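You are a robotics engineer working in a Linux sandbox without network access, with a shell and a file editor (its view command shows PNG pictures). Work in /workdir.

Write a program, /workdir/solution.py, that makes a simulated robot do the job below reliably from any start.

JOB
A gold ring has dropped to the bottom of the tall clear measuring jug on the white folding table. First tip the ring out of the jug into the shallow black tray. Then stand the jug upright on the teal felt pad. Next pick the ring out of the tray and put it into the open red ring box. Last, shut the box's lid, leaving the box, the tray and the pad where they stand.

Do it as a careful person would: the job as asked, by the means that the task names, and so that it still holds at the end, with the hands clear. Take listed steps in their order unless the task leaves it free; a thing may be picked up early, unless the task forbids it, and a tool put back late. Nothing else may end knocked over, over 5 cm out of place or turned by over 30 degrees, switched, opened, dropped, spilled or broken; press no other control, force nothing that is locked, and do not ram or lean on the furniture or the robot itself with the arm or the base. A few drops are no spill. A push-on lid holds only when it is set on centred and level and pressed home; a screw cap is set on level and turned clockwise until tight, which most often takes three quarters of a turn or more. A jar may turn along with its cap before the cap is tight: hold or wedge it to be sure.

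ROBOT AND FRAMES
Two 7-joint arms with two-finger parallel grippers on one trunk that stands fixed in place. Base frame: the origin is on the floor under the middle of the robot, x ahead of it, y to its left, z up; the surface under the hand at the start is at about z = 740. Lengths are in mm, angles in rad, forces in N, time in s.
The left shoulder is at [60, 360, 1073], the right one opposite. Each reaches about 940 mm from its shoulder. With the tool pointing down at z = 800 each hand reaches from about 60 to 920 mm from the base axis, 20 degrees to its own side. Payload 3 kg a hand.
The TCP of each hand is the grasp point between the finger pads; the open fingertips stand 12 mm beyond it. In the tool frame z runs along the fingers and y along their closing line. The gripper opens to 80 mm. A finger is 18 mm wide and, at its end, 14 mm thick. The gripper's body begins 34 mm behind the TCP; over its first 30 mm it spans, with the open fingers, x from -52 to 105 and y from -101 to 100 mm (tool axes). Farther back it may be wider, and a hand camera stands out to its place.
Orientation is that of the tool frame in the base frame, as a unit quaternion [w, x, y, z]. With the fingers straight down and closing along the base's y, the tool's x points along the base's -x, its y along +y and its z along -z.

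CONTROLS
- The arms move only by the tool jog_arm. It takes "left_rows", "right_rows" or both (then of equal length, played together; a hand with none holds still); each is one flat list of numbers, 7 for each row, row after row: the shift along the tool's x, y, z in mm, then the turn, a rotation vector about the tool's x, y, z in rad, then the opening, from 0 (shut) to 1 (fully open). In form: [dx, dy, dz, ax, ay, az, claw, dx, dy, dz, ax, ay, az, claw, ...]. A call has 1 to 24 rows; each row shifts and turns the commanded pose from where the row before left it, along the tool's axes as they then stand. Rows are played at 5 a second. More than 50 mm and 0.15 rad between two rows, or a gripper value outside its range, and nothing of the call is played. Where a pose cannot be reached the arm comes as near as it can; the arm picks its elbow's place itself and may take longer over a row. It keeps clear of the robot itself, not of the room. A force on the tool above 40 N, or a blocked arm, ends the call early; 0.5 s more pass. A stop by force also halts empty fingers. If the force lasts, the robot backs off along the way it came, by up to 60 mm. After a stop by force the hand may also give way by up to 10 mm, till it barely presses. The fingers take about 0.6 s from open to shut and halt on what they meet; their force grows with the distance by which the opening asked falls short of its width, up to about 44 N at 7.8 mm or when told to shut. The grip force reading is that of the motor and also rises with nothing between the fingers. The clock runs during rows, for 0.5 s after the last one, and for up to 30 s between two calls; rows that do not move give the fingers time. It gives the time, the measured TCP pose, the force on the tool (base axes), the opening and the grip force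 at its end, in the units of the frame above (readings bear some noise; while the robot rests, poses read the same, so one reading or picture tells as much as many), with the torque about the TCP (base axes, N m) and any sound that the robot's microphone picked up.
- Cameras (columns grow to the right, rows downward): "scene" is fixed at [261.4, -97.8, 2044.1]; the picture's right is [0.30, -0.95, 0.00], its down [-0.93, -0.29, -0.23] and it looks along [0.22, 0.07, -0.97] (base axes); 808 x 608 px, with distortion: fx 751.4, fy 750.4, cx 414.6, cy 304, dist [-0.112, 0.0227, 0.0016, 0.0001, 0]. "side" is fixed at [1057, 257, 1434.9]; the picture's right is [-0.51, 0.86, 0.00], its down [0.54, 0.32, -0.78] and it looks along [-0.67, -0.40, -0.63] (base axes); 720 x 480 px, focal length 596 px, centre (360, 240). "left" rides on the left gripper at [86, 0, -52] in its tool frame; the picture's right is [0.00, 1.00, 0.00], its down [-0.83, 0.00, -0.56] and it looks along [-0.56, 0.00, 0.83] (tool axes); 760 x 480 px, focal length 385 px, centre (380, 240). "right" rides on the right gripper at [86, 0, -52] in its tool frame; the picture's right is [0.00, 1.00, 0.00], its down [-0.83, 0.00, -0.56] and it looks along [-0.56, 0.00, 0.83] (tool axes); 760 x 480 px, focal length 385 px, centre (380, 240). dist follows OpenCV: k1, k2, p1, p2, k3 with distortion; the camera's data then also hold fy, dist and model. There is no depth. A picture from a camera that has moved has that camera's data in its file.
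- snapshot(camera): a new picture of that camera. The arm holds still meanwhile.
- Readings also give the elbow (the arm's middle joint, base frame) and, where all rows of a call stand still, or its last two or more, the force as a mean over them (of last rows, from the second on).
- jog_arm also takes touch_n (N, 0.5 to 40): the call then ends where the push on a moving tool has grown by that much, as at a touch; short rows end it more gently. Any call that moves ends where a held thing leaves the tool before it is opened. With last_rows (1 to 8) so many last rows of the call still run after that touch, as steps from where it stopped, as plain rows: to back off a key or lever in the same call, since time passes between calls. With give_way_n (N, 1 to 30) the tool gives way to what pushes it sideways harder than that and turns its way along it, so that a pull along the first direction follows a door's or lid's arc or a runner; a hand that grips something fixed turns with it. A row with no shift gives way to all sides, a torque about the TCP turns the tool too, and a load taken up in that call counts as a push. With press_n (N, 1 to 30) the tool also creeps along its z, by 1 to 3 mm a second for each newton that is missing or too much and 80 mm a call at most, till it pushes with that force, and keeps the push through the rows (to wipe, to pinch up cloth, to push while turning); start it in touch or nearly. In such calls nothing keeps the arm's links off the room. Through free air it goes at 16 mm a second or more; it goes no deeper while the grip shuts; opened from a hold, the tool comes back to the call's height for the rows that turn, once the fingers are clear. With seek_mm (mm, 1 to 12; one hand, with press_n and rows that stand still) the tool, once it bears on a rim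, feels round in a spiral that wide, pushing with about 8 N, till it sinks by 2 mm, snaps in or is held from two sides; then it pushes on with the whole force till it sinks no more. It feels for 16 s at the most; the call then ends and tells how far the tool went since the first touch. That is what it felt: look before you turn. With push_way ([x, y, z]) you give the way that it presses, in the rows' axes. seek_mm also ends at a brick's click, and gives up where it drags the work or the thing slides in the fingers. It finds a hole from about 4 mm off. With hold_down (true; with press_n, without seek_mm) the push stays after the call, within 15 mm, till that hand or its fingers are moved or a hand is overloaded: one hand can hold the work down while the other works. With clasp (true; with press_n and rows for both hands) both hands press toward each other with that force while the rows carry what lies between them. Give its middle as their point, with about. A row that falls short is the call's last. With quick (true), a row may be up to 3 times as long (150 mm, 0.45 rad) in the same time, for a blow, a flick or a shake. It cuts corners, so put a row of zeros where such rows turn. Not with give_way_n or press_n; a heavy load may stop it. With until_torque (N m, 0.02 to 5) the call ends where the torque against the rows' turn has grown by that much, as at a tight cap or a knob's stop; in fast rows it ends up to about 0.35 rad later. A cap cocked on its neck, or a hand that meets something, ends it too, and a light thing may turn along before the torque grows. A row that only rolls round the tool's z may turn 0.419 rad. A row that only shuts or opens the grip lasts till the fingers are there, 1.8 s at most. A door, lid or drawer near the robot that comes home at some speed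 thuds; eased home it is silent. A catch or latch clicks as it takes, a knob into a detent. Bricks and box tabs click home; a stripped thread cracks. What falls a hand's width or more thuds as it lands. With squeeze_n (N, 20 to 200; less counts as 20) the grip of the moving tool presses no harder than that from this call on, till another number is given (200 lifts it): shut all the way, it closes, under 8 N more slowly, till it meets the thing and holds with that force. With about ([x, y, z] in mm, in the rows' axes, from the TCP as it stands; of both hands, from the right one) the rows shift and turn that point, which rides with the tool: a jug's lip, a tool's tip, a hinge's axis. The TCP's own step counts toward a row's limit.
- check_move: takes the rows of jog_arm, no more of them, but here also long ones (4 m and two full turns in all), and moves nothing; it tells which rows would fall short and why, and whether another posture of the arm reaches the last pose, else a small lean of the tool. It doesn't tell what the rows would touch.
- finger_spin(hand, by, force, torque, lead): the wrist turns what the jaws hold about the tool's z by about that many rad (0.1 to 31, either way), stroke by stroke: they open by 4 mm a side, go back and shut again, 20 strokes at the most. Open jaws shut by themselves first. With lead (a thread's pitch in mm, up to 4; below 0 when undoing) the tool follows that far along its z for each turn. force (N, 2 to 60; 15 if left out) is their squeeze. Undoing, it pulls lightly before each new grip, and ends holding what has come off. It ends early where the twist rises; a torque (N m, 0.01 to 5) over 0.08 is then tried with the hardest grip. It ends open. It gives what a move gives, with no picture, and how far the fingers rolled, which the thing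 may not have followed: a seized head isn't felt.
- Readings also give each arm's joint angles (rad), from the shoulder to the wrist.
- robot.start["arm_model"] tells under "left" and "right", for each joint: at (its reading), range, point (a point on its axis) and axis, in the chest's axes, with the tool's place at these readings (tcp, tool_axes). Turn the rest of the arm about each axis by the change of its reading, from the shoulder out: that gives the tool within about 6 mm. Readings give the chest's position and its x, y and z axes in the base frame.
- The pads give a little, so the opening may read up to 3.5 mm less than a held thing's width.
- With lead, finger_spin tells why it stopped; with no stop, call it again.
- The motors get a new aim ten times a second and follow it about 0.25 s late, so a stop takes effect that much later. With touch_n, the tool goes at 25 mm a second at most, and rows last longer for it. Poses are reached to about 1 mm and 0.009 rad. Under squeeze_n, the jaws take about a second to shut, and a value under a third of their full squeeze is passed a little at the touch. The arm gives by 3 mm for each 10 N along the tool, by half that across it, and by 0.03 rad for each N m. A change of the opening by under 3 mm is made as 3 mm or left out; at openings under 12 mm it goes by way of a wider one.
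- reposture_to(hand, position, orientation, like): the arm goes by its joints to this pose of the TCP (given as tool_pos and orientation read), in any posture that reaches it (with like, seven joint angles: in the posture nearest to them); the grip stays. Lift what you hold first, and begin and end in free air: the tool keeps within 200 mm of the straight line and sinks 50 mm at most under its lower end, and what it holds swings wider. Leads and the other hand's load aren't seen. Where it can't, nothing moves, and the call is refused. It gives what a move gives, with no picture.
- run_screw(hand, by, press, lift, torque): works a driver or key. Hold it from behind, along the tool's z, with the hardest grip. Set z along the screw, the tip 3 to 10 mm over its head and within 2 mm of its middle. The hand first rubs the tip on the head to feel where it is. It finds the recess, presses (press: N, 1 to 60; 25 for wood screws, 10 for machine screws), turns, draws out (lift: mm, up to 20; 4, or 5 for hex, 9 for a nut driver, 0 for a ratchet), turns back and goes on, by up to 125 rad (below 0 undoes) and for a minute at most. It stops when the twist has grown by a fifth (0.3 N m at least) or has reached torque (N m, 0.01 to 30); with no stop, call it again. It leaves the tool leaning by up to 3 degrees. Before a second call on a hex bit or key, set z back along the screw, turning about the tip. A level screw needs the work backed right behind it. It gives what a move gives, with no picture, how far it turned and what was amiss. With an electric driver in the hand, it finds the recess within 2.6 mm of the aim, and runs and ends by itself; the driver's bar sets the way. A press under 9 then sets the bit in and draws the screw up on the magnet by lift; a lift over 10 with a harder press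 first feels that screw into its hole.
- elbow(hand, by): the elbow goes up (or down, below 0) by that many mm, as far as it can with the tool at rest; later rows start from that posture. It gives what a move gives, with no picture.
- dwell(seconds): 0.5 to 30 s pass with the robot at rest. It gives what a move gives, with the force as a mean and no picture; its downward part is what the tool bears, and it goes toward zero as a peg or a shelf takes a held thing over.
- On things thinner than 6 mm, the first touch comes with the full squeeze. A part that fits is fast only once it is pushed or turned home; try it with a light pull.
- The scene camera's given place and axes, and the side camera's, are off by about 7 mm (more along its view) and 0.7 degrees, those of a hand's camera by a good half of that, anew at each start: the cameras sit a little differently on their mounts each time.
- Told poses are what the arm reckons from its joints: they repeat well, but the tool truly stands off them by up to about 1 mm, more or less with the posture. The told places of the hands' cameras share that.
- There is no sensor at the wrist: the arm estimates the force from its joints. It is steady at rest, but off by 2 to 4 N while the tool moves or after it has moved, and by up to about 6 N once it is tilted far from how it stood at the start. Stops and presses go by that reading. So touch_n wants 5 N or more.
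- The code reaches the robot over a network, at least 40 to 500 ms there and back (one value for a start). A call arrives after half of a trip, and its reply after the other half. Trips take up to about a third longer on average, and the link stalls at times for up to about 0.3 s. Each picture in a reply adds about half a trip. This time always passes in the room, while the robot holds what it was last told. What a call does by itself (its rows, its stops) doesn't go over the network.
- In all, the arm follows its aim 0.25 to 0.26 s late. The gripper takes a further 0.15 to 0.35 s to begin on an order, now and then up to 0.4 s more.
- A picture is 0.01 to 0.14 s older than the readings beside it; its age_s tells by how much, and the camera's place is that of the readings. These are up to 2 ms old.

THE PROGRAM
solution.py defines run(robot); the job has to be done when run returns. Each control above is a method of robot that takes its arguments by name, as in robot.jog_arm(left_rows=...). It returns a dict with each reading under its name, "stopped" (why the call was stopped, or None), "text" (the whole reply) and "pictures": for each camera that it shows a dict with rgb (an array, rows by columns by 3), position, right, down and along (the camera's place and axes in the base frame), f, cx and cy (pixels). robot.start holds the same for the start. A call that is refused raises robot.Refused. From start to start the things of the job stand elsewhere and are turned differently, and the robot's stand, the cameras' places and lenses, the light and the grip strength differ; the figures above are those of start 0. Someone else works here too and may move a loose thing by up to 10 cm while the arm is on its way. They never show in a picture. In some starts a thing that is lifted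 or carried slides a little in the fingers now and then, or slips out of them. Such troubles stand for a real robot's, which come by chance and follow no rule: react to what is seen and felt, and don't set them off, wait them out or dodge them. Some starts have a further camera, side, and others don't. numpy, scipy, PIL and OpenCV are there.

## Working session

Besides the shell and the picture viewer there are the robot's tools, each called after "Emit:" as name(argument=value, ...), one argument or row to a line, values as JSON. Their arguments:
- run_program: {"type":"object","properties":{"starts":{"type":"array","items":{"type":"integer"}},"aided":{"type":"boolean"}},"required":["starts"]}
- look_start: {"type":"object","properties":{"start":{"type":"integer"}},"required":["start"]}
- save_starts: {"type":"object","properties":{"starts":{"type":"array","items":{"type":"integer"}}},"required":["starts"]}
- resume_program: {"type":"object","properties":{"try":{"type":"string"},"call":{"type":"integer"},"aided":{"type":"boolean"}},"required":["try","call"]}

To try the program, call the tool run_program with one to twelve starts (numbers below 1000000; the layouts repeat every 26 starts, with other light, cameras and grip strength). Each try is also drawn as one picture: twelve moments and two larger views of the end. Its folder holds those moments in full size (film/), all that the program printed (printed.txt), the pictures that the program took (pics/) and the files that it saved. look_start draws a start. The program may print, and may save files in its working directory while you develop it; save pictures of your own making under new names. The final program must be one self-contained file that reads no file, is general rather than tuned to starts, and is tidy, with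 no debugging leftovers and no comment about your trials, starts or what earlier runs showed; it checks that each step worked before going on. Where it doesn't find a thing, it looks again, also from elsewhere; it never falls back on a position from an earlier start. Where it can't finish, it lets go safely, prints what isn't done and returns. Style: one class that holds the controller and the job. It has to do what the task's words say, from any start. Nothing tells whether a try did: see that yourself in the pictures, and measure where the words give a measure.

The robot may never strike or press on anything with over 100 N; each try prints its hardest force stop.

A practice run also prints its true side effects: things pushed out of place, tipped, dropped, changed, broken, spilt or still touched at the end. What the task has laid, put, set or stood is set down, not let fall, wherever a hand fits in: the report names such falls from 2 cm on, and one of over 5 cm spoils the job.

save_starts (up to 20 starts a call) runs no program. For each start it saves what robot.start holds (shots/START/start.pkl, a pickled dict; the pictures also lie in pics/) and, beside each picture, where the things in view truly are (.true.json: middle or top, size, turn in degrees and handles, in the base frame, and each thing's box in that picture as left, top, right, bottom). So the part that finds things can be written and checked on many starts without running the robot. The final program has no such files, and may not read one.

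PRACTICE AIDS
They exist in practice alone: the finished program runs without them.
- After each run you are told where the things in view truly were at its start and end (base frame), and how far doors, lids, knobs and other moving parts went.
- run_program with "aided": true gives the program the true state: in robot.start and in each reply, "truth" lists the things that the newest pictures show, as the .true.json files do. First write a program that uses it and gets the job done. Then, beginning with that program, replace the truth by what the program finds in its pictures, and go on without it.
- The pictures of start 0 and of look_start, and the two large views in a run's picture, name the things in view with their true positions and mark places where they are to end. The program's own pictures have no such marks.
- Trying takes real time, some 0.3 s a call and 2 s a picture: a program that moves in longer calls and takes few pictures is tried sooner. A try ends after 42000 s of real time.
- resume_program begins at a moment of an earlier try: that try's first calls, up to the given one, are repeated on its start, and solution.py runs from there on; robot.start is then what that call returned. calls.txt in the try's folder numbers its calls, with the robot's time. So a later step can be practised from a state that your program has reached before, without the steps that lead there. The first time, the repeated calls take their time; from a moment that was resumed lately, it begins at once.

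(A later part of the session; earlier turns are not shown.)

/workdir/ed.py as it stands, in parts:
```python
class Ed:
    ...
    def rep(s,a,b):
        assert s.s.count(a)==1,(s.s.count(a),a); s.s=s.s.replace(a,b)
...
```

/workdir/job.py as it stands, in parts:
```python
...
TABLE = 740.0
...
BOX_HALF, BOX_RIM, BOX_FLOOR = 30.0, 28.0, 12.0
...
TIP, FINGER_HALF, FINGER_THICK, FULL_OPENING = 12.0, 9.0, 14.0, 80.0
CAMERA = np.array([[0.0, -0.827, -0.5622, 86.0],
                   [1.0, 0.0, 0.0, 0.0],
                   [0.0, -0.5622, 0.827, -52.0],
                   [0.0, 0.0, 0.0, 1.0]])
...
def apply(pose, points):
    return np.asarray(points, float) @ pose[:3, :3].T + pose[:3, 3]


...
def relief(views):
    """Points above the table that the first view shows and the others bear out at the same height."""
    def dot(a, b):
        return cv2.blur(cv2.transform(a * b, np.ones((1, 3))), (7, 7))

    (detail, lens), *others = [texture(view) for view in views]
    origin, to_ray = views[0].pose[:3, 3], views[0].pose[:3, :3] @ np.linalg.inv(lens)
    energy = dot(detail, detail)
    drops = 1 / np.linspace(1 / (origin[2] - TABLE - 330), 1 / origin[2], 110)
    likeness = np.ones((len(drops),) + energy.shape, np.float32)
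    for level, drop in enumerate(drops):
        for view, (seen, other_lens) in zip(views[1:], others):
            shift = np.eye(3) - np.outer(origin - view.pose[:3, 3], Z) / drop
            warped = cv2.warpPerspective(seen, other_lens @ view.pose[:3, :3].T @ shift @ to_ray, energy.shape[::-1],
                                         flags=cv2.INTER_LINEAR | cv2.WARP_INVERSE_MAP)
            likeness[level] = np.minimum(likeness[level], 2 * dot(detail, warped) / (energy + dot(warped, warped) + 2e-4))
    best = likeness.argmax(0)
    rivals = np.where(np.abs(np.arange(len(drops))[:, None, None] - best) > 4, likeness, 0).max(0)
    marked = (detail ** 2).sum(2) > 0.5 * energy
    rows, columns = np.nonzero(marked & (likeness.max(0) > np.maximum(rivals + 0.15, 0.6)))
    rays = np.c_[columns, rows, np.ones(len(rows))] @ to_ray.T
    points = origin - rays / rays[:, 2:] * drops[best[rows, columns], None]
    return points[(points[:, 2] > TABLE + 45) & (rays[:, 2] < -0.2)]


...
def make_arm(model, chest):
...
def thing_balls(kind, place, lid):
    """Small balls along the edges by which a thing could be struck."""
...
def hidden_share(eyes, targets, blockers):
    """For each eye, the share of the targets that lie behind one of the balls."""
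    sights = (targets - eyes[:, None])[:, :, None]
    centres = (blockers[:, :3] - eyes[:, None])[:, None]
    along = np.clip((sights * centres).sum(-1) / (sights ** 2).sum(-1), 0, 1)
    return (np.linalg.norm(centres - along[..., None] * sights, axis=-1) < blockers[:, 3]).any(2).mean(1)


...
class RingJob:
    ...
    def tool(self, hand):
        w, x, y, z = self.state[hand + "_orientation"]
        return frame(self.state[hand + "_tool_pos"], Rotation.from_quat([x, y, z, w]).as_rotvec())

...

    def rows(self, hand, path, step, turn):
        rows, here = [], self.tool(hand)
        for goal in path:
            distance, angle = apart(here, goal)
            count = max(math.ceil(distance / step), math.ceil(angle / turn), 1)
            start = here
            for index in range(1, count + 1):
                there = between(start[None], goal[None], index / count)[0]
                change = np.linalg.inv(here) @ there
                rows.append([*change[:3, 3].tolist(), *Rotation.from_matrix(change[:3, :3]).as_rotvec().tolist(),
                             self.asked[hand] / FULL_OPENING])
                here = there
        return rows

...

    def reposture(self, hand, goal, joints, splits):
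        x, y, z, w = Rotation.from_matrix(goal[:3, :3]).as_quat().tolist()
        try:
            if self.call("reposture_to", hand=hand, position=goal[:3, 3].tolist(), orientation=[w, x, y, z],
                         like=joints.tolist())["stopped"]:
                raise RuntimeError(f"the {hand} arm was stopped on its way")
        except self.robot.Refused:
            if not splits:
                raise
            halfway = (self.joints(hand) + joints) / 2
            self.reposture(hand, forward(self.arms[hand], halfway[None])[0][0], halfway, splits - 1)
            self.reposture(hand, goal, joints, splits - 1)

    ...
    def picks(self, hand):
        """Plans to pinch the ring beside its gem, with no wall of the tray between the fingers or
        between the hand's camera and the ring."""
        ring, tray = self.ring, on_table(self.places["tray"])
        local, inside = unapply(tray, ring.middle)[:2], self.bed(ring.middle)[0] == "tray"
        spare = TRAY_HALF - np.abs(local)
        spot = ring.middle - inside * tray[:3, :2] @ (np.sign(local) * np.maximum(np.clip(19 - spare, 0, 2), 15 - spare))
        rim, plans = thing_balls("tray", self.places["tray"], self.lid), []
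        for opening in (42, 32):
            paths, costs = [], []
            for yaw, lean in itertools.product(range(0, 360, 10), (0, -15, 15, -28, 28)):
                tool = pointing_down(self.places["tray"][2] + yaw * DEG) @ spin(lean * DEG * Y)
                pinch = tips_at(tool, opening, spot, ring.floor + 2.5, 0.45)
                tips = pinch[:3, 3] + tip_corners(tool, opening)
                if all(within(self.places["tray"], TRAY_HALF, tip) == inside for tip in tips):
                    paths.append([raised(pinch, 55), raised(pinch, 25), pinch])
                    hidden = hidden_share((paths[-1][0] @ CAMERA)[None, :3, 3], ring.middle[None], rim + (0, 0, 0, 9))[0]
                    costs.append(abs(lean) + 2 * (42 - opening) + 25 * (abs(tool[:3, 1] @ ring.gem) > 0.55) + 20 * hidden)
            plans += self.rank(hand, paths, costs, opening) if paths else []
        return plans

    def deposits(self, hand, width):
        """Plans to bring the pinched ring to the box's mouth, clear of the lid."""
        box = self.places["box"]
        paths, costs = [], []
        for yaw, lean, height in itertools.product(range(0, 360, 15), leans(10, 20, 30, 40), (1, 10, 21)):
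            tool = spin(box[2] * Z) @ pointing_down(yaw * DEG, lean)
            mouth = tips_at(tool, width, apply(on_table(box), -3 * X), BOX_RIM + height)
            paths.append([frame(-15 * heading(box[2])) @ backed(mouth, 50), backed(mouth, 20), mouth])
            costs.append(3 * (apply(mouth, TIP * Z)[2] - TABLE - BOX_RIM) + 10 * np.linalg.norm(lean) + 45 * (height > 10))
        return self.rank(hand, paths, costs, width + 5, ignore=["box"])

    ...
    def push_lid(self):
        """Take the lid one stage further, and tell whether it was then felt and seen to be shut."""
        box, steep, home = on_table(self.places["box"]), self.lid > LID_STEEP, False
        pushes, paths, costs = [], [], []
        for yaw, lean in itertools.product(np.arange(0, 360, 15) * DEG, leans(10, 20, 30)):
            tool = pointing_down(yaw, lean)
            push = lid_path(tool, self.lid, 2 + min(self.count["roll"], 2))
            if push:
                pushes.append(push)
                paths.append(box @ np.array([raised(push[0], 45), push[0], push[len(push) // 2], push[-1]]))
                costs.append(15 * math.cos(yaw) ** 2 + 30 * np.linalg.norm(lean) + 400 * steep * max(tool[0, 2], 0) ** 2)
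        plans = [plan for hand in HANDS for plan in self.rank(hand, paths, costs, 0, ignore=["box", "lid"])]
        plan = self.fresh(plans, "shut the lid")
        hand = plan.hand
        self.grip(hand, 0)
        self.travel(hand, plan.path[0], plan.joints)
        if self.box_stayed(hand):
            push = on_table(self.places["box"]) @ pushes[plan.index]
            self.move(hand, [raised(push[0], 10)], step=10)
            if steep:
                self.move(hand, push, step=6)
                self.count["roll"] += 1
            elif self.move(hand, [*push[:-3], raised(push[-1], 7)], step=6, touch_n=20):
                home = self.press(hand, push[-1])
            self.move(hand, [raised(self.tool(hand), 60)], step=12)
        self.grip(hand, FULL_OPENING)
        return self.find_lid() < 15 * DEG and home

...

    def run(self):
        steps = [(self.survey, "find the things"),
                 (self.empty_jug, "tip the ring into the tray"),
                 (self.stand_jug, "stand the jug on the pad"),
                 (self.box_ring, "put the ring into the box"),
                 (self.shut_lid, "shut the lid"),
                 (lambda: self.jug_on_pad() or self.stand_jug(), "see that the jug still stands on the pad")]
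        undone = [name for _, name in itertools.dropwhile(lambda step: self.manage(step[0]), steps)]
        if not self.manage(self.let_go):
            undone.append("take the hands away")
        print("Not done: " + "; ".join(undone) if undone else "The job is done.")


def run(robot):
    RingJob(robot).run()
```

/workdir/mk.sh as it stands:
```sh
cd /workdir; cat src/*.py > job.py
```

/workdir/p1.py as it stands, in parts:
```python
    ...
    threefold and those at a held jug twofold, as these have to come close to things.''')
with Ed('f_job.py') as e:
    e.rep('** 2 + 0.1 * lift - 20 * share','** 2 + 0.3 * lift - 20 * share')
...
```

```bash
cd /workdir && cat src/d_arm.py src/e_paths.py; cat stub.py; cat simall.sh; cat ed.py; cat sm.py
```

```text
# ------------------------------------------------------------------------ arms and clearance

def make_arm(model, chest):
    points = apply(chest, model["point"])
    axes = np.array(model["axis"]) @ chest[:3, :3].T
    axes /= np.linalg.norm(axes, axis=1, keepdims=True)
    twists = np.zeros((7, 4, 4))
    twists[:, :3, :3] = np.cross(np.eye(3), axes[:, None])
    twists[:, :3, 3] = np.cross(points, axes)
    tool = frame(model["tcp"], Rotation.from_matrix(np.transpose(model["tool_axes"])).as_rotvec())
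    limits = np.array(model["range"], float)
    limits[3, 0] = max(limits[3, 0], 0.65)  # short of a straight elbow
    return SimpleNamespace(zero=np.array(model["at"]), limits=limits, points=points, axes=axes,
                           twists=twists, tool=chest @ tool)


def forward(arm, joints):
    """For a stack of postures: the tool's poses, and each joint's point and axis."""
    motion = np.tile(np.eye(4), (len(joints), 1, 1))
    points, axes = [], []
    for index, twist in enumerate(arm.twists):
        points.append(motion[:, :3, :3] @ arm.points[index] + motion[:, :3, 3])
        axes.append(motion[:, :3, :3] @ arm.axes[index])
        angle = (joints[:, index] - arm.zero[index])[:, None, None]
        motion = motion @ (np.eye(4) + np.sin(angle) * twist + (1 - np.cos(angle)) * (twist @ twist))
    return motion @ arm.tool, np.stack(points, 1), np.stack(axes, 1)


def inverse(arm, goals, joints, rounds):
    """Postures for the goals, found from those given, and their slack: the angle left to the
    nearest joint limit, or -1 where the goal is out of reach."""
    low, high = arm.limits.T
    for _ in range(rounds):
        tools, points, axes = forward(arm, joints)
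        turns = Rotation.from_matrix(goals[:, :3, :3] @ tools[:, :3, :3].transpose(0, 2, 1))
        miss = np.c_[(goals - tools)[:, :3, 3] / 300, turns.as_rotvec()][..., None]
        rates = np.dstack([np.cross(axes, tools[:, None, :3, 3] - points) / 300, axes])
        jacobian = rates.transpose(0, 2, 1)
        ease = 0.1 * (np.maximum(low + 0.5 - joints, 0) - np.maximum(joints - high + 0.5, 0))
        ease[:, 2] -= 0.03 * joints[:, 2]
        pull = np.linalg.solve(jacobian @ rates + 1e-3 * np.eye(6), miss - jacobian @ ease[..., None])
        step = ease + (rates @ pull)[..., 0]
        joints = np.clip(joints + step / np.maximum(np.abs(step).max(1, keepdims=True) / 0.4, 1), low, high)
    distance, angle = apart(forward(arm, joints)[0], goals)
    slack = np.minimum(joints - low, high - joints).min(1)
    return joints, np.where((distance < 4) & (angle < 0.02), slack, -1.0)


def postures(arm, goals):
    """Elbow-up postures for the goals, and their slack."""
    joints = np.tile([0.0, 0.4, 0.0, 1.8, 0.0, 0.9, 0.0], (len(goals), 1))
    outward = goals[:, :3, 3] - 200 * goals[:, :3, 2] - arm.points[0]
    mirror = np.sign(arm.axes[0, 2])
    joints[:, 0] = mirror * np.arctan2(outward[:, 1], outward[:, 0])
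    relative = forward(arm, joints)[0][:, :3, :3].transpose(0, 2, 1) @ goals[:, :3, :3]
    roll = np.arctan2(relative[:, 1, 0] - relative[:, 0, 1], relative[:, 0, 0] + relative[:, 1, 1])
    middle = arm.limits[6].mean()
    joints[:, 6] = (mirror * roll - middle + math.pi) % (2 * math.pi) - math.pi + middle
    return inverse(arm, goals, joints, 25)


def follow(arm, joints, paths):
    """The postures along a stack of paths, each begun in its own posture, and the least slack."""
    trail, slack = [joints], np.full(len(paths), np.inf)
    for start, end in zip(paths.transpose(1, 0, 2, 3), paths.transpose(1, 0, 2, 3)[1:]):
        distance, angle = apart(start, end)
        steps = int(max(distance.max() / 60, angle.max() / 0.35)) + 1
        for step in range(1, steps + 1):
            joints, left = inverse(arm, between(start, end, step / steps), joints, 4)
            trail.append(joints)
            slack = np.minimum(slack, left)
    return np.stack(trail, 1), slack


def arm_balls(tools, points):
    """Balls (x, y, z, radius) that fill upper arm, forearm and wrist, for a stack of postures."""
    flange = tools[:, :3, 3] - 170 * tools[:, :3, 2]
    wrist = tools[:, :3, 3] - 260 * tools[:, :3, 2]
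    forearm = [points[:, 3] + share * (points[:, 4] - points[:, 3]) for share in np.linspace(0, 1, 6)]
    upper = [points[:, 1] + share * (points[:, 3] - points[:, 1]) for share in (0.35, 0.7)]
    centres = np.stack(upper + forearm + [(points[:, 4] + wrist) / 2, wrist, flange], 1)
    return np.dstack([centres, np.full(centres.shape[:2], 65.0)])


def balls(points, radius):
    return np.c_[points, np.full(len(points), radius)]


def thing_balls(kind, place, lid):
    """Small balls along the edges by which a thing could be struck."""
    if kind == "jug":
        lines = jug_lines() + [circle(radius, height) for radius, height in ((52, 45), (56, 85))]
        lines.append([(-96, 0, 92), (-96, 0, 25)])
        return balls(apply(on_table(place), np.vstack([strokes(line, 10, False)[0] for line in lines])), 5)
    if kind == "tray":
        lines = [rounded(np.subtract(TRAY_HALF, 1), 9, TRAY_RIM - 1)]
    elif kind == "box":
        lines = [rounded((BOX_HALF - 2, BOX_HALF - 2), 4, BOX_RIM - 2)]
    else:
        lines = [rounded((28, 28), 2, thick) - (LID_LENGTH - 30) * X for thick in (2, LID_THICK - 2)]
        lines.append(grid([2 - CLASP_TIP], [-6, 6], [4.5]))
        lines = [apply(lid_frame(lid), line) for line in lines]
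    return balls(apply(on_table(place), np.vstack([strokes(line, 4)[0] for line in lines])), 2)


def block_gap(points, block):
    outside = np.abs(points - block.mean(0)) - (block[1] - block[0]) / 2
    return np.linalg.norm(np.maximum(outside, 0), axis=-1) + np.minimum(outside.max(-1), 0)


def jug_gap(points):
    """The gap to a held jug, which is taken to reach as low as it would if it sagged in the fingers."""
    height = points[..., 2]
    radius = JUG_FOOT + (JUG_RIM - JUG_FOOT) * np.clip(height / JUG_HEIGHT, 0, 1)
    foot = -JUG_SAG * np.maximum(points[..., 0] - JUG_HOLD[0], 0)
    outside = np.stack([np.hypot(points[..., 0], points[..., 1]) - radius, foot - height, height - JUG_HEIGHT], -1)
    return np.linalg.norm(np.maximum(outside, 0), axis=-1) + np.minimum(outside.max(-1), 0)


def clearance(arm, trail, obstacles, opening, hold):
    """The least gap to the obstacles and the table for each posture. Gaps at the fingers count
    threefold and those at a held jug twofold, as these have to come close to things."""
    tools, points, _ = forward(arm, trail)
    corners = np.vstack([grid(*block.T) for block in HAND_BLOCKS])
    gaps = np.minimum((tools[:, 2, :3] @ corners.T).min(1) + tools[:, 2, 3] - TABLE - 25, 50)
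    links = arm_balls(tools, points)
    for radius in np.unique(obstacles[:, 3]):
        tree = cKDTree(obstacles[obstacles[:, 3] == radius, :3])
        gaps = np.minimum(gaps, (tree.query(links[..., :3], distance_upper_bound=250)[0] - links[..., 3]).min(1) - radius)
    for first in range(0, len(tools), 200):
        some = tools[first:first + 200]
        local = (obstacles[:, :3] - some[:, None, :3, 3]) @ some[:, :3, :3]
        which, ball = np.nonzero((local ** 2).sum(-1) < (240 + obstacles[:, 3]) ** 2)
        near, radius = local[which, ball], obstacles[ball, 3]
        found = [block_gap(near, block) - radius for block in HAND_BLOCKS]
        found += [3 * (block_gap(near, block) - radius) for block in finger_blocks(opening)]
        if hold is not None:
            found.append(2 * (jug_gap(apply(hold, near)) - radius))
        np.minimum.at(gaps, first + which, np.min(found, 0))
    return gaps


def whole_arm(arm, joints, hold):
    """Balls that fill an arm, its hand and the jug if it holds one."""
    tools, points, _ = forward(arm, joints[None])
    centres = grid([0, 55], [-60, 0, 60], [-50])
    if hold is not None:
        centres = np.vstack([centres, unapply(hold, grid([-40, 10], [0], [40, 90]))])
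    column = np.linspace(points[0, 1], points[0, 1] - 280 * Z, 4)
    return np.vstack([arm_balls(tools, points)[0], balls(apply(tools[0], centres), 65), balls(column, 85)])


def hidden_share(eyes, targets, blockers):
    """For each eye, the share of the targets that lie behind one of the balls."""
    sights = (targets - eyes[:, None])[:, :, None]
    centres = (blockers[:, :3] - eyes[:, None])[:, None]
    along = np.clip((sights * centres).sum(-1) / (sights ** 2).sum(-1), 0, 1)
    return (np.linalg.norm(centres - along[..., None] * sights, axis=-1) < blockers[:, 3]).any(2).mean(1)


# ------------------------------------------------------------------------------------- paths

def raised(pose, height):
    return frame(height * Z) @ pose


def no_lower(pose, level):
    return raised(pose, max(level - pose[2, 3], 0))


def backed(pose, distance):
    return pose @ frame(-distance * Z)


def leans(*angles):
    """No lean, and each of the angles toward eight sides, as rotation vectors."""
    return [np.zeros(3)] + [angle * DEG * heading(side * math.pi / 4) for angle in angles for side in range(8)]


def aimed(target, distance, yaw, lean):
    """A tool pose whose camera looks down and shows the target above the fingers."""
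    camera = spin(lean) @ spin(yaw * Z) @ spin(math.pi * (X + Y) / math.sqrt(2))
    camera[:3, 3] = target - distance * camera[:3, :3] @ (0, -0.13, 1)
    return camera @ np.linalg.inv(CAMERA)


def tilted(spot, yaw, tilt, height):
    """The jug tilted with its lip over the spot and its lowest point this high over the table."""
    lip = height + max(JUG_HEIGHT * math.cos(tilt) - (JUG_LIP[0] - JUG_FOOT) * math.sin(tilt), 0)
    return on_table((spot[0], spot[1], yaw), lip) @ spin(tilt * Y) @ frame(-JUG_LIP)


def pour_path(tray, yaw, lift, extra):
    """The jug's poses from beside the tray to the steepest tilt. With extra, it stays that many mm
    higher and tips that many degrees farther."""
    along = np.abs(heading(yaw - tray[2])[:2]) + 1e-6
    behind = np.clip(min(TRAY_HALF / along) - 45, 0, 30)
    spot = tray[:2] - behind * heading(yaw)[:2]
    stages = ((45, max(lift, 60)), (75, 46), (88, 28), (98, 16), (108, 11), (120 + extra, 11))
    return [tilted(spot, yaw, tilt * DEG, height + extra) for tilt, height in stages]


def tips_at(tool, opening, spot, height, inward=0.0):
    """The tool, turned as given, with the middle of its fingertips over the spot and their lowest
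    corner this high over the table. With inward, the point that far toward the lowest edge is."""
    pose = tool.copy()
    corners = tip_corners(tool, opening)
    lowest = corners[corners[:, 2] < corners[:, 2].min() + 0.5].mean(0)
    point = (1 - inward) * corners.mean(0) + inward * lowest
    pose[:3, 3] = spot[0] - point[0], spot[1] - point[1], TABLE + height - lowest[2]
    return pose


def tip_corners(tool, opening):
    side = opening / 2 + FINGER_THICK
    return grid([-FINGER_HALF, FINGER_HALF], [-side, side], [TIP]) @ tool[:3, :3].T


def lid_path(tool, start, preload):
    """Poses of the shut fingers, in the box's frame, that take a steep lid half down, or else shut it.

    A push from behind would slide the light box. So the fingertips bear down on a steep lid's end,
    which holds the box on the table, and move as far as the point that they touch. Tips that face
    backward would skid off the clasp: these set their lowest edge on the lid beside it.
    """
    across = np.arange(-28, 29, 1.0)
    skin = np.vstack([grid([-CLASP_TIP], across[np.abs(across) <= CLASP_HALF], np.linspace(*CLASP_SPAN, 5)),
                      grid([-LID_LENGTH], across, np.arange(0, LID_THICK, 1.0)),
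                      grid(np.arange(-LID_LENGTH, -15, 1.0), across, [LID_THICK])])
    pose, front = tips_at(tool, 0, (0, 0), -TABLE, 0.5), tip_corners(tool, 0)[:, 0].min()
    if start <= LID_STEEP:
        start, end = start + 12 * DEG, 0.0
        pose[0, 3] = apply(lid_frame(start), (-50, 0, LID_THICK))[0] - front
    elif tool[0, 2] > 0.2 and start > 80 * DEG:
        end = 52 * DEG
        pose = tips_at(tool, 0, apply(lid_frame(start), (-LID_LENGTH, math.copysign(23, tool[1, 2]), 6)), -TABLE, 1.0)
    else:
        end = 32 * DEG
        pose[0, 3] = max(apply(lid_frame(start), skin), key=lambda point: point[2])[0] - front - 6
    path = []
    angles, step = np.linspace(start, end, round((start - end) / (4 * DEG)) + 1, retstep=True)
    for angle in angles:
        points = apply(lid_frame(angle), skin)
        local = unapply(pose, points)
        rise = (local[:, 2] - TIP) / pose[2, 2]
        under = (np.abs(local[:, :2] - np.outer(rise, pose[2, :2])) <= (FINGER_HALF, FINGER_THICK)).all(1)
        if not under.any():
            return []
        touch = np.argmax(np.where(under, rise, -np.inf))
        path.append(raised(pose, rise[touch] - np.interp(angle, (65 * DEG, 82 * DEG), (0, preload))))
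        pose[0, 3] += (points[touch, 2] - HINGE[2]) * step
    return path
import sys; sys.path.insert(0,'/workdir')
import wrap
def run(robot): wrap.launch(robot)
(OMP_NUM_THREADS=1 python3 sim.py $(seq 0 12) > v/s1.txt 2>&1 & OMP_NUM_THREADS=1 python3 sim.py $(seq 13 25) > v/s2.txt 2>&1; wait); cat v/s1.txt v/s2.txt | cut -c1-250
class Ed:
    def __init__(s,p): s.p='src/'+p; s.s=open(s.p).read()
    def rep(s,a,b):
        assert s.s.count(a)==1,(s.s.count(a),a); s.s=s.s.replace(a,b)
    def span(s,a,b,new):
        i=s.s.index(a); j=s.s.index(b,i); s.s=s.s[:i]+new+s.s[j:]
    def __enter__(s): return s
    def __exit__(s,t,*a):
        if t is None: open(s.p,'w').write(s.s)
"""compact summary of runs: python3 sm.py 019"""
import sys,glob,re,pickle,numpy as np
sys.path.insert(0,'/workdir')
for pre in sys.argv[1:]:
  for d in sorted(glob.glob(f'runs/{pre}_start*'),key=lambda d:int(d.split('start')[1])):
    s=int(d.split('start')[1]); L=open(d+'/log.txt').read().split('\n'); out=[]; held=False; on=False
    for l in L:
        m=re.match(r'\s*== (\w+) (\S+) t=(\d+).*call=(\d+)',l)
        if m:
            on=True; t=m[3]
            if (m[2]!='True' or m[1]=='ring_astray') and m[1]!='push_lid' : out.append(f'{m[1]}:{m[2]}@{m[4]}')
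            if m[1]=='push_lid': out.append('L')
            if m[1]=='empty_jug' and m[2]=='True':
                try:
                    J,T=pickle.load(open(f'{d}/s{m[4]}.pkl','rb')); r=J['ring']; p=J['places']['tray']; v=r.middle[:2]-p[:2]; c,si=np.cos(p[2]),np.sin(p[2])
                    out.append(f"ring({c*v[0]+si*v[1]:.0f},{-si*v[0]+c*v[1]:.0f}){'' if r.flat else 'UP'}")
                except Exception as e: pass
        elif 'SLID' in l: out.append('slid'+l.split()[-1])
        elif 'REFUSED' in l: out.append('REF@'+l.split()[0])
        elif 'STOP' in l and 'changed by as much' not in l: out.append(('SLIP@' if 'left the tool' in l else 'STOP@')+l.split()[0])
        elif 'SHORT' in l: out.append('short@'+l.split()[0])
        elif 'Error' in l or 'Held up' in l: out.append(l[:150])
        m=re.match(r'\s*v\d+ (\w+) ([\d.]+) err \[(.*)\]',l)
        if m and on:
            e=np.array(m[3].split(','),float)
            if float(m[2])<0.5 or 5<np.abs(e[:2]).max()<200: out.append(f'{m[1]}?{m[2]}/{np.abs(e[:2]).max():.0f}')
        m=re.search(r'w 2[\d.]+ Fz \S+ jug\[\d+, -?\d+, 8[12]\d, -?\d+, (\d+)\]',l)
        if m and 6<int(m[1])<30: out.append('tilt'+m[1])
        for k in('tray','pad'):
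            m=re.search(k+r'(\[[^\]]*\])',l)
            if m and l[0].isdigit(): out.append(f'{k}{m[1]}@{l.split()[0]}')
    try:
        import tv; f=max(glob.glob(d+'/s*.pkl'),key=lambda f:int(f.split('/s')[-1][:-4])); J,T=pickle.load(open(f,'rb')); out.append('off%.0f'%np.linalg.norm((tv.tplace(T,'jug')-tv.tplace(T,'pad'))[:2]))
    except Exception as e: pass
    print(s,f'L{s%26}',*out[:22],f't={t}',open(d+'/printed.txt').read().strip().replace('\n','|')[-70:])
```

```bash
cd /workdir && cp -r src src_bak23 && python3 - <<'EOF'
from ed import Ed
with Ed('c_vision2.py') as e:
    e.rep("""            likeness[level] = np.minimum(likeness[level], 2 * dot(detail, warped) / (energy + dot(warped, warped) + 2e-4))
""","""            alike = 2 * dot(detail, warped) / (energy + dot(warped, warped) + 2e-4)
            likeness[level] = np.minimum(likeness[level], alike)
""") if "likeness[level] = np.minimum(likeness[level], 2 * dot" in e.s else None
with Ed('d_arm.py') as e:
    e.rep("""        gaps = np.minimum(gaps, (tree.query(links[..., :3], distance_upper_bound=250)[0] - links[..., 3]).min(1) - radius)
""","""        nearest, _ = tree.query(links[..., :3], distance_upper_bound=250)
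        gaps = np.minimum(gaps, (nearest - links[..., 3]).min(1) - radius)
""")
    e.rep("""def make_arm(model, chest):
""","""def make_arm(model, chest):
    \"\"\"An arm's joint axes, limits and tool pose in the base frame, at the joint readings zero.\"\"\"
""")
with Ed('f_job.py') as e:
    e.rep("""        spot = ring.middle - inside * tray[:3, :2] @ (np.sign(local) * np.maximum(np.clip(19 - spare, 0, 2), 15 - spare))
        rim, plans = thing_balls("tray", self.places["tray"], self.lid), []
""","""        inward = -np.sign(local) * np.maximum(np.clip(19 - spare, 0, 2), 15 - spare)
        spot = ring.middle + inside * tray[:3, :2] @ inward
        wall, plans = thing_balls("tray", self.places["tray"], self.lid) + (0, 0, 0, 9), []
""")
    e.rep("""                    hidden = hidden_share((paths[-1][0] @ CAMERA)[None, :3, 3], ring.middle[None], rim + (0, 0, 0, 9))[0]
                    costs.append(abs(lean) + 2 * (42 - opening) + 25 * (abs(tool[:3, 1] @ ring.gem) > 0.55) + 20 * hidden)
""","""                    hidden = hidden_share((paths[-1][0] @ CAMERA)[None, :3, 3], ring.middle[None], wall)[0]
                    on_gem = abs(tool[:3, 1] @ ring.gem) > 0.55
                    costs.append(abs(lean) + 2 * (42 - opening) + 25 * on_gem + 20 * hidden)
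""")
    e.rep("""            costs.append(3 * (apply(mouth, TIP * Z)[2] - TABLE - BOX_RIM) + 10 * np.linalg.norm(lean) + 45 * (height > 10))
""","""            over_rim = apply(mouth, TIP * Z)[2] - TABLE - BOX_RIM
            costs.append(3 * over_rim + 10 * np.linalg.norm(lean) + 45 * (height > 10))
""")
    e.rep("""                costs.append(15 * math.cos(yaw) ** 2 + 30 * np.linalg.norm(lean) + 400 * steep * max(tool[0, 2], 0) ** 2)
""","""                backward = steep * max(tool[0, 2], 0)
                costs.append(15 * math.cos(yaw) ** 2 + 30 * np.linalg.norm(lean) + 400 * backward ** 2)
""")
    e.rep("""    def rows(self, hand, path, step, turn):
""","""    def rows(self, hand, path, step, turn):
        \"\"\"The rows of jog_arm for a path, each with at most this step and this turn.\"\"\"
""")
    e.rep("""    def reposture(self, hand, goal, joints, splits):
""","""    def reposture(self, hand, goal, joints, splits):
        \"\"\"Go to the goal by the joints; a refused move is made in two halves.\"\"\"
""")
    e.rep("""    def run(self):
""","""    def run(self):
        \"\"\"Do the steps in their order as far as they work, take the hands away and report.\"\"\"
""")
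EOF
sh mk.sh; awk 'length>120{print FILENAME": "FNR": "length}' src/*.py; python3 -m pyflakes job.py 2>&1 | head; sh simall.sh
```

```text
python3.13: No module named pyflakes
0 tR32 19u1l0 35l0 pR27 bR31 31h797 sR23 sR35
1 tR25 23u1l0 50l0 pR27 bR9 9h867 sR50 sR49
2 tR34 30u1l0 50l0 pR27 bR13 14h797 sR33 sR32
3 tR25 29u1l0 50l0 pR27 bR21 21h797 sL50 sR50
4 tR33 33u1l0 45l0 pR27 bR31 31h797 sR46z0.2 sL36z0.2
5 tR35 31u1l0 50l0 pR27 bR31 31h797 sR8 sR35
6 tR22 21u1l0 45l0 pL18 bL31 14h797 sL37 sL42z0.2
7 tR35 32u1l0 50l0 pL27 bL21 21h797 sR28 sR38
8 tR31 29u1l0 45l0 pL17 bL31 31h797 sL39z0.5 sL37z0.3
9 tR27 30u1l0 41l0 pR27 bR12 12h797 sR40 sR50
10 tR28 27u1l0 50l0 pL11 bL10 10h867 sL45 sL39
11 tR27 31u1l0 45l0 pR27 bR4 4h867 sR32 sR32
12 tR32 31u1l0 50l0 pL27 bL31 21h797 sR43 sR37
13 tR34 33u1l0 50l0 pR27 bR31 31h797 sL50 sL37z0.2
14 tR32 29u1l0 45l0 pL27 bL4 4h797 sL35 sL28
15 tR31 31u1l0 50l0 pL27 bL13 13h797 sL48 sL37
16 tR32 30u0l0 45l0 pL27 bL1 0h867 sL41 sL32
17 tR36 31u1l0 50l0 pR27 bR17 17h797 sR33 sR34
18 tR29 20u1l0 50l0 pL27 bL31 28h797 sR15 sL33
19 tR26 26u1l0 50l2 pR27 bR9 13h797 sR50 sR50
20 tR32 32u1l0 50l0 pL11 bL17 sL50 sL49
21 tR20 26u1l1 38l0 pL24 bL17 7h797 sL34 sL36
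22 tR33 33u1l1 45l0 pL27 bL21 21h797 sL31 sR35
23 tR34 27u1l0 50l0 pL27 bL31 12h797 sL50 sL44
24 tR32 23u1l0 39l0 pL12 bL26 14h827 sR50 sR50
25 tR31 22u1l0 50l0 pR27 bR31 31h797 sR18 sR37
```

```bash
cd /workdir && sh mk.sh && awk 'length>120{print FILENAME": "FNR": "length}' src/*.py; cat solution.py | head -5; python3 -c "import ast;ast.parse(open('job.py').read());print('ok')"; wc -l job.py; ls runs | tail -3
```

```text
import sys; sys.path.insert(0,'/workdir')
import wrap
def run(robot): wrap.launch(robot)
ok
1535 job.py
030_start221
030_start222
030_start224
```

Emit:
run_program(
  starts=[201,208,209,210,211,212,213,214,215,223,225,227],
  aided=true,
)

```text
start 201: the program ran to its end; ended at 322 s after 154 calls; force stops 0; side effects: none; picture: runs/031_start201/film.png
truly, at the start (base frame, mm): measuring jug middle [580.0, 165.0, 800.0], turned -90.0 degrees; parts tray middle [531.0, -278.0, 752.0], turned 84.0 degrees; felt sleeve middle [445.0, 150.0, 743.0], turned -90.0 degrees; ring middle [577.0, 180.0, 748.0], turned -90.0 degrees; ring box middle [510.0, -35.0, 754.0], turned 146.0 degrees; ring box lid middle [485.0, -73.0, 798.0], turned to 100.0 degrees (shut 0.0, open 100.0); polishing cloth middle [705.0, -363.0, 741.0], its own corners [[633.0, -163.0, 741.0], [650.0, -560.0, 742.0], [769.0, -561.0, 741.0], [751.0, -164.0, 741.0]], 100% lying open; round bag middle [830.0, -235.0, 829.0], turned -80.0 degrees; suede bag middle [856.0, -91.0, 879.0], turned -150.0 degrees; open wax tin middle [770.0, 215.0, 747.0], turned -90.0 degrees
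truly, at the end (base frame, mm): measuring jug middle [455.0, 145.0, 806.0], turned -30.0 degrees; parts tray middle [531.0, -278.0, 752.0], turned 84.0 degrees; felt sleeve middle [445.0, 150.0, 743.0], turned -90.0 degrees; ring middle [513.0, -33.0, 756.0], turned 167.0 degrees; ring box middle [511.0, -39.0, 754.0], turned 153.0 degrees; ring box lid middle [511.0, -39.0, 777.0], turned to -0.0 degrees (shut 0.0, open 100.0)
truly, parts that move: ring box lid turns from 0 (shut) to 100 (open) degrees: 100 at the start, -0 to 100 on the way, -0 at the end; powder compact lid turns from 0 (shut) to 115 (open) degrees: -0 at the start, -0 to -0 on the way, -0 at the end
The job is done.

start 208: the program ran to its end; ended at 272 s after 129 calls; force stops 0; side effects: none; picture: runs/031_start208/film.png
truly, at the start (base frame, mm): measuring jug middle [630.0, 115.0, 800.0], turned -90.0 degrees; parts tray middle [536.0, -158.0, 752.0], turned -162.0 degrees; felt sleeve middle [495.0, 100.0, 743.0], turned -90.0 degrees; ring middle [627.0, 130.0, 748.0], turned -90.0 degrees; ring box middle [727.0, -148.0, 754.0], turned -61.0 degrees; ring box lid middle [766.0, -126.0, 798.0], turned to 100.0 degrees (shut 0.0, open 100.0); round bag middle [880.0, -286.0, 829.0], turned -80.0 degrees; suede bag middle [906.0, -141.0, 879.0], turned -150.0 degrees; polishing cloth middle [755.0, -413.0, 741.0], its own corners [[683.0, -213.0, 741.0], [700.0, -610.0, 742.0], [818.0, -611.0, 741.0], [801.0, -214.0, 741.0]], 100% lying open; open wax tin middle [820.0, 165.0, 747.0], turned -90.0 degrees; foundation bottle cap middle [900.0, 5.0, 828.0], turned -90.0 degrees
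truly, at the end (base frame, mm): measuring jug middle [502.0, 88.0, 806.0], turned -60.0 degrees; parts tray middle [536.0, -158.0, 752.0], turned -162.0 degrees; felt sleeve middle [495.0, 100.0, 743.0], turned -90.0 degrees; ring middle [722.0, -150.0, 756.0], turned -92.0 degrees; ring box middle [727.0, -148.0, 754.0], turned -61.0 degrees; ring box lid middle [727.0, -148.0, 777.0], turned to -0.0 degrees (shut 0.0, open 100.0)
truly, parts that move: ring box lid turns from 0 (shut) to 100 (open) degrees: 100 at the start, -0 to 100 on the way, -0 at the end; powder compact lid turns from 0 (shut) to 115 (open) degrees: -0 at the start, -0 to -0 on the way, -0 at the end
The job is done.

start 209: the program ran to its end; ended at 262 s after 124 calls; force stops 0; side effects: none; picture: runs/031_start209/film.png
truly, at the start (base frame, mm): measuring jug middle [680.0, 115.0, 800.0], turned -90.0 degrees; parts tray middle [583.0, -333.0, 752.0], turned -43.0 degrees; felt sleeve middle [545.0, 100.0, 743.0], turned -90.0 degrees; ring middle [677.0, 130.0, 748.0], turned -90.0 degrees; ring box middle [762.0, -54.0, 754.0], turned 156.0 degrees; ring box lid middle [744.0, -96.0, 798.0], turned to 100.0 degrees (shut 0.0, open 100.0)
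truly, at the end (base frame, mm): measuring jug middle [540.0, 84.0, 806.0], turned -105.0 degrees; parts tray middle [583.0, -333.0, 752.0], turned -43.0 degrees; felt sleeve middle [545.0, 100.0, 743.0], turned -90.0 degrees; ring middle [760.0, -49.0, 756.0], turned -159.0 degrees; ring box middle [760.0, -54.0, 754.0], turned 156.0 degrees; ring box lid middle [760.0, -54.0, 777.0], turned to -0.0 degrees (shut 0.0, open 100.0)
truly, parts that move: ring box lid turns from 0 (shut) to 100 (open) degrees: 100 at the start, -0 to 100 on the way, -0 at the end; powder compact lid turns from 0 (shut) to 115 (open) degrees: -0 at the start, -0 to -0 on the way, -0 at the end; tall chest top right drawer slides from 0 (shut) to 281 (open) mm: 0 at the start, 0 to 0 on the way, 0 at the end
The job is done.

start 210: the program ran to its end; ended at 271 s after 127 calls; force stops 0; side effects: none; picture: runs/031_start210/film.png
truly, at the start (base frame, mm): measuring jug middle [630.0, 115.0, 800.0], turned -90.0 degrees; parts tray middle [500.0, -227.0, 752.0], turned 98.0 degrees; felt sleeve middle [495.0, 100.0, 743.0], turned -90.0 degrees; ring middle [627.0, 130.0, 748.0], turned -90.0 degrees; ring box middle [711.0, -111.0, 754.0], turned 15.0 degrees; ring box lid middle [699.0, -67.0, 798.0], turned to 100.0 degrees (shut 0.0, open 100.0)
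truly, at the end (base frame, mm): measuring jug middle [482.0, 100.0, 806.0], turned 180.0 degrees; parts tray middle [500.0, -227.0, 752.0], turned 98.0 degrees; felt sleeve middle [495.0, 100.0, 743.0], turned -90.0 degrees; ring middle [709.0, -110.0, 755.0], turned 94.0 degrees; ring box middle [710.0, -114.0, 754.0], turned 15.0 degrees; ring box lid middle [710.0, -114.0, 777.0], turned to -0.0 degrees (shut 0.0, open 100.0)
truly, parts that move: ring box lid turns from 0 (shut) to 100 (open) degrees: 100 at the start, -0 to 100 on the way, -0 at the end; powder compact lid turns from 0 (shut) to 115 (open) degrees: -0 at the start, -0 to -0 on the way, -0 at the end
The job is done.

start 211: the program ran to its end; ended at 304 s after 124 calls; force stops 0; side effects: none; picture: runs/031_start211/film.png
truly, at the start (base frame, mm): measuring jug middle [580.0, 165.0, 800.0], turned -90.0 degrees; parts tray middle [544.0, -183.0, 752.0], turned 83.0 degrees; felt sleeve middle [445.0, 150.0, 743.0], turned -90.0 degrees; ring middle [577.0, 180.0, 748.0], turned -90.0 degrees; ring box middle [624.0, 16.0, 754.0], turned -73.0 degrees; ring box lid middle [667.0, 29.0, 798.0], turned to 100.0 degrees (shut 0.0, open 100.0); round bag middle [830.0, -236.0, 829.0], turned -80.0 degrees; polishing cloth middle [705.0, -363.0, 741.0], its own corners [[633.0, -163.0, 741.0], [650.0, -560.0, 742.0], [768.0, -561.0, 741.0], [751.0, -164.0, 741.0]], 100% lying open; suede bag middle [856.0, -91.0, 879.0], turned -150.0 degrees; open wax tin middle [770.0, 215.0, 747.0], turned -90.0 degrees
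truly, at the end (base frame, mm): measuring jug middle [440.0, 140.0, 806.0], turned -105.0 degrees; parts tray middle [544.0, -183.0, 752.0], turned 83.0 degrees; felt sleeve middle [445.0, 150.0, 743.0], turned -90.0 degrees; ring middle [620.0, 17.0, 755.0], turned 77.0 degrees; ring box middle [625.0, 16.0, 754.0], turned -74.0 degrees; ring box lid middle [625.0, 16.0, 777.0], turned to -0.0 degrees (shut 0.0, open 100.0)
truly, parts that move: ring box lid turns from 0 (shut) to 100 (open) degrees: 100 at the start, -0 to 100 on the way, -0 at the end; powder compact lid turns from 0 (shut) to 115 (open) degrees: -0 at the start, -0 to -0 on the way, -0 at the end
The job is done.

start 212: the program ran to its end; ended at 314 s after 131 calls; force stops 0; side effects: none; picture: runs/031_start212/film.png
truly, at the start (base frame, mm): measuring jug middle [630.0, 65.0, 800.0], turned -90.0 degrees; parts tray middle [561.0, -260.0, 752.0], turned 109.0 degrees; felt sleeve middle [484.0, 107.0, 743.0], turned 165.0 degrees; ring middle [627.0, 80.0, 748.0], turned -90.0 degrees; ring box middle [787.0, -35.0, 754.0], turned -90.0 degrees; ring box lid middle [832.0, -35.0, 798.0], turned to 100.0 degrees (shut 0.0, open 100.0)
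truly, at the end (base frame, mm): measuring jug middle [485.0, 94.0, 806.0], turned -90.0 degrees; parts tray middle [561.0, -260.0, 752.0], turned 109.0 degrees; felt sleeve middle [484.0, 107.0, 743.0], turned 165.0 degrees; ring middle [783.0, -34.0, 755.0], turned 57.0 degrees; ring box middle [787.0, -35.0, 754.0], turned -92.0 degrees; ring box lid middle [787.0, -35.0, 777.0], turned to -0.0 degrees (shut 0.0, open 100.0)
truly, parts that move: ring box lid turns from 0 (shut) to 100 (open) degrees: 100 at the start, -0 to 100 on the way, -0 at the end; powder compact lid turns from 0 (shut) to 115 (open) degrees: -0 at the start, -0 to -0 on the way, -0 at the end; tall chest top right drawer slides from 0 (shut) to 281 (open) mm: 0 at the start, 0 to 0 on the way, 0 at the end; tall chest second right drawer slides from 0 (shut) to 281 (open) mm: 0 at the start, 0 to 0 on the way, 0 at the end
The job is done.

start 213: the program ran to its end; ended at 288 s after 126 calls; force stops 0; side effects: none; picture: runs/031_start213/film.png
truly, at the start (base frame, mm): measuring jug middle [580.0, 65.0, 800.0], turned -90.0 degrees; parts tray middle [466.0, -252.0, 752.0], turned 72.0 degrees; felt sleeve middle [445.0, 50.0, 743.0], turned -90.0 degrees; ring middle [577.0, 80.0, 748.0], turned -90.0 degrees; ring box middle [664.0, -216.0, 754.0], turned -73.0 degrees; ring box lid middle [707.0, -203.0, 798.0], turned to 100.0 degrees (shut 0.0, open 100.0); open wax tin middle [770.0, 115.0, 747.0], turned -90.0 degrees; foundation bottle cap middle [850.0, -45.0, 828.0], turned -90.0 degrees; wax sponge middle [870.0, 125.0, 753.0]; foundation bottle middle [850.0, -45.0, 787.0], turned -90.0 degrees
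truly, at the end (base frame, mm): measuring jug middle [459.0, 46.0, 806.0], turned -15.0 degrees; parts tray middle [466.0, -252.0, 752.0], turned 72.0 degrees; felt sleeve middle [445.0, 50.0, 743.0], turned -90.0 degrees; ring middle [663.0, -215.0, 756.0], turned 138.0 degrees; ring box middle [665.0, -216.0, 754.0], turned -74.0 degrees; ring box lid middle [664.0, -216.0, 777.0], turned to -0.0 degrees (shut 0.0, open 100.0)
truly, parts that move: ring box lid turns from 0 (shut) to 100 (open) degrees: 100 at the start, -0 to 100 on the way, -0 at the end; powder compact lid turns from 0 (shut) to 115 (open) degrees: -0 at the start, -0 to -0 on the way, -0 at the end
The job is done.

start 214: the program ran to its end; ended at 289 s after 127 calls; force stops 0; side effects: none; picture: runs/031_start214/film.png
truly, at the start (base frame, mm): measuring jug middle [630.0, 165.0, 800.0], turned -90.0 degrees; parts tray middle [624.0, -36.0, 752.0], turned 172.0 degrees; felt sleeve middle [495.0, 150.0, 743.0], turned -90.0 degrees; ring middle [627.0, 180.0, 748.0], turned -90.0 degrees; ring box middle [811.0, 109.0, 754.0], turned -169.0 degrees; ring box lid middle [819.0, 65.0, 798.0], turned to 100.0 degrees (shut 0.0, open 100.0); round bag middle [880.0, -235.0, 829.0], turned -80.0 degrees; polishing cloth middle [755.0, -363.0, 741.0], its own corners [[683.0, -163.0, 741.0], [700.0, -560.0, 742.0], [819.0, -561.0, 741.0], [801.0, -164.0, 741.0]], 100% lying open; suede bag middle [906.0, -91.0, 879.0], turned -150.0 degrees; open wax tin middle [820.0, 215.0, 747.0], turned -90.0 degrees; foundation bottle cap middle [900.0, 55.0, 828.0], turned -90.0 degrees
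truly, at the end (base frame, mm): measuring jug middle [499.0, 139.0, 806.0], turned -75.0 degrees; parts tray middle [624.0, -36.0, 752.0], turned 172.0 degrees; felt sleeve middle [495.0, 150.0, 743.0], turned -90.0 degrees; ring middle [810.0, 111.0, 755.0], turned -20.0 degrees; ring box middle [810.0, 110.0, 754.0], turned -169.0 degrees; ring box lid middle [810.0, 110.0, 777.0], turned to -0.0 degrees (shut 0.0, open 100.0)
truly, parts that move: ring box lid turns from 0 (shut) to 100 (open) degrees: 100 at the start, -0 to 100 on the way, -0 at the end; powder compact lid turns from 0 (shut) to 115 (open) degrees: -0 at the start, -0 to -0 on the way, -0 at the end
The job is done.

start 215: the program ran to its end; ended at 299 s after 127 calls; force stops 0; side effects: none; picture: runs/031_start215/film.png
truly, at the start (base frame, mm): measuring jug middle [630.0, 115.0, 800.0], turned -90.0 degrees; parts tray middle [566.0, -161.0, 752.0], turned 86.0 degrees; felt sleeve middle [480.0, 78.0, 743.0], turned 170.0 degrees; ring middle [627.0, 130.0, 748.0], turned -90.0 degrees; ring box middle [714.0, -64.0, 754.0], turned -134.0 degrees; ring box lid middle [746.0, -96.0, 798.0], turned to 100.0 degrees (shut 0.0, open 100.0)
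truly, at the end (base frame, mm): measuring jug middle [493.0, 68.0, 806.0], turned -30.0 degrees; parts tray middle [566.0, -161.0, 752.0], turned 86.0 degrees; felt sleeve middle [480.0, 78.0, 743.0], turned 170.0 degrees; ring middle [716.0, -65.0, 755.0], turned -103.0 degrees; ring box middle [714.0, -64.0, 754.0], turned -135.0 degrees; ring box lid middle [714.0, -64.0, 777.0], turned to -0.0 degrees (shut 0.0, open 100.0)
truly, parts that move: ring box lid turns from 0 (shut) to 100 (open) degrees: 100 at the start, -0 to 100 on the way, -0 at the end; powder compact lid turns from 0 (shut) to 115 (open) degrees: -0 at the start, -0 to -0 on the way, -0 at the end
The job is done.

start 223: the program ran to its end; ended at 446 s after 213 calls; force stops 0; side effects: none; picture: runs/031_start223/film.png
truly, at the start (base frame, mm): measuring jug middle [630.0, 165.0, 800.0], turned -90.0 degrees; parts tray middle [510.0, -150.0, 752.0], turned -114.0 degrees; felt sleeve middle [495.0, 150.0, 743.0], turned -90.0 degrees; ring middle [627.0, 180.0, 748.0], turned -90.0 degrees; ring box middle [790.0, 104.0, 754.0], turned 166.0 degrees; ring box lid middle [779.0, 60.0, 798.0], turned to 100.0 degrees (shut 0.0, open 100.0); round bag middle [880.0, -236.0, 829.0], turned -80.0 degrees; polishing cloth middle [755.0, -363.0, 741.0], its own corners [[683.0, -163.0, 741.0], [700.0, -560.0, 742.0], [818.0, -561.0, 741.0], [801.0, -164.0, 741.0]], 100% lying open; suede bag middle [906.0, -91.0, 879.0], turned -150.0 degrees; foundation bottle cap middle [900.0, 55.0, 828.0], turned -90.0 degrees; dome bag middle [945.0, -439.0, 908.0], turned -148.0 degrees
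truly, at the end (base frame, mm): measuring jug middle [506.0, 142.0, 806.0], turned -30.0 degrees; parts tray middle [510.0, -150.0, 752.0], turned -114.0 degrees; felt sleeve middle [495.0, 150.0, 743.0], turned -90.0 degrees; ring middle [790.0, 109.0, 755.0], turned -116.0 degrees; ring box middle [791.0, 103.0, 754.0], turned 165.0 degrees; ring box lid middle [792.0, 103.0, 777.0], turned to -0.0 degrees (shut 0.0, open 100.0)
truly, parts that move: ring box lid turns from 0 (shut) to 100 (open) degrees: 100 at the start, -0 to 100 on the way, -0 at the end; powder compact lid turns from 0 (shut) to 115 (open) degrees: -0 at the start, -0 to -0 on the way, -0 at the end
The job is done.

start 225: the program ran to its end; ended at 323 s after 148 calls; force stops 0; side effects: none; picture: runs/031_start225/film.png
truly, at the start (base frame, mm): measuring jug middle [630.0, 65.0, 800.0], turned -90.0 degrees; parts tray middle [556.0, -303.0, 752.0], turned -89.0 degrees; felt sleeve middle [495.0, 50.0, 743.0], turned -90.0 degrees; ring middle [627.0, 80.0, 748.0], turned -90.0 degrees; ring box middle [716.0, -160.0, 754.0], turned 3.0 degrees; ring box lid middle [713.0, -115.0, 798.0], turned to 100.0 degrees (shut 0.0, open 100.0); open wax tin middle [820.0, 115.0, 747.0], turned -90.0 degrees
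truly, at the end (base frame, mm): measuring jug middle [485.0, 59.0, 806.0], turned 120.0 degrees; parts tray middle [556.0, -303.0, 752.0], turned -89.0 degrees; felt sleeve middle [495.0, 50.0, 743.0], turned -90.0 degrees; ring middle [715.0, -161.0, 755.0], turned 105.0 degrees; ring box middle [714.0, -159.0, 754.0], turned 4.0 degrees; ring box lid middle [714.0, -160.0, 777.0], turned to -0.0 degrees (shut 0.0, open 100.0)
truly, parts that move: ring box lid turns from 0 (shut) to 100 (open) degrees: 100 at the start, -0 to 100 on the way, -0 at the end; powder compact lid turns from 0 (shut) to 115 (open) degrees: -0 at the start, -0 to -0 on the way, -0 at the end
The job is done.

start 227: the program ran to its end; ended at 276 s after 130 calls; force stops 0; side effects: none; picture: runs/031_start227/film.png
truly, at the start (base frame, mm): measuring jug middle [580.0, 165.0, 800.0], turned -90.0 degrees; parts tray middle [531.0, -278.0, 752.0], turned 84.0 degrees; felt sleeve middle [445.0, 150.0, 743.0], turned -90.0 degrees; ring middle [577.0, 180.0, 748.0], turned -90.0 degrees; ring box middle [510.0, -35.0, 754.0], turned 146.0 degrees; ring box lid middle [485.0, -73.0, 798.0], turned to 100.0 degrees (shut 0.0, open 100.0); suede bag middle [856.0, -91.0, 879.0], turned -150.0 degrees; round bag middle [830.0, -236.0, 829.0], turned -80.0 degrees; open wax tin middle [770.0, 215.0, 747.0], turned -90.0 degrees; polishing cloth middle [705.0, -363.0, 741.0], its own corners [[633.0, -163.0, 741.0], [650.0, -560.0, 742.0], [768.0, -561.0, 741.0], [751.0, -164.0, 741.0]], 100% lying open; foundation bottle cap middle [850.0, 55.0, 828.0], turned -90.0 degrees
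truly, at the end (base frame, mm): measuring jug middle [460.0, 144.0, 806.0], turned -30.0 degrees; parts tray middle [531.0, -278.0, 752.0], turned 84.0 degrees; felt sleeve middle [445.0, 150.0, 743.0], turned -90.0 degrees; ring middle [512.0, -31.0, 756.0], turned -154.0 degrees; ring box middle [511.0, -35.0, 754.0], turned 146.0 degrees; ring box lid middle [511.0, -35.0, 777.0], turned to -0.0 degrees (shut 0.0, open 100.0)
truly, parts that move: ring box lid turns from 0 (shut) to 100 (open) degrees: 100 at the start, -0 to 100 on the way, -0 at the end; powder compact lid turns from 0 (shut) to 115 (open) degrees: -0 at the start, -0 to -0 on the way, -0 at the end
The job is done.
```

```bash
cd /workdir && python3 sm.py 031
```

```text
201 L19 SLIP@40 empty_jug:False@46 ring(17,7)UP box_ring:False@100 L L off4 t=322 The job is done.
208 L0 ring(-4,-8) L L off1 t=272 The job is done.
209 L1 ring(-42,43) L L off2 t=262 The job is done.
210 L2 ring(18,-3)UP L L off2 t=271 The job is done.
211 L3 ring(-7,6) L L off5 t=304 The job is done.
212 L4 ring(-2,-2)UP slid-5 stand_jug:False@59 L L off2 t=314 The job is done.
213 L5 ring(-18,-29) L L off1 t=288 The job is done.
214 L6 ring(-15,33) L L off3 t=289 The job is done.
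215 L7 ring(24,-8) L L off3 t=299 The job is done.
223 L15 ring(-23,-15)UP SLIP@89 box_ring:False@100 ring_astray:True@130 take_ring:False@134 box_ring:False@134 ring_astray:True@166 L L off2 t=446 The job is done.
225 L17 SLIP@40 empty_jug:False@46 slid10 empty_jug:False@60 ring(-12,-11) L L off5 t=323 The job is done.
227 L19 slid5 empty_jug:False@43 ring(-29,-23)UP L L off3 t=276 The job is done.
```

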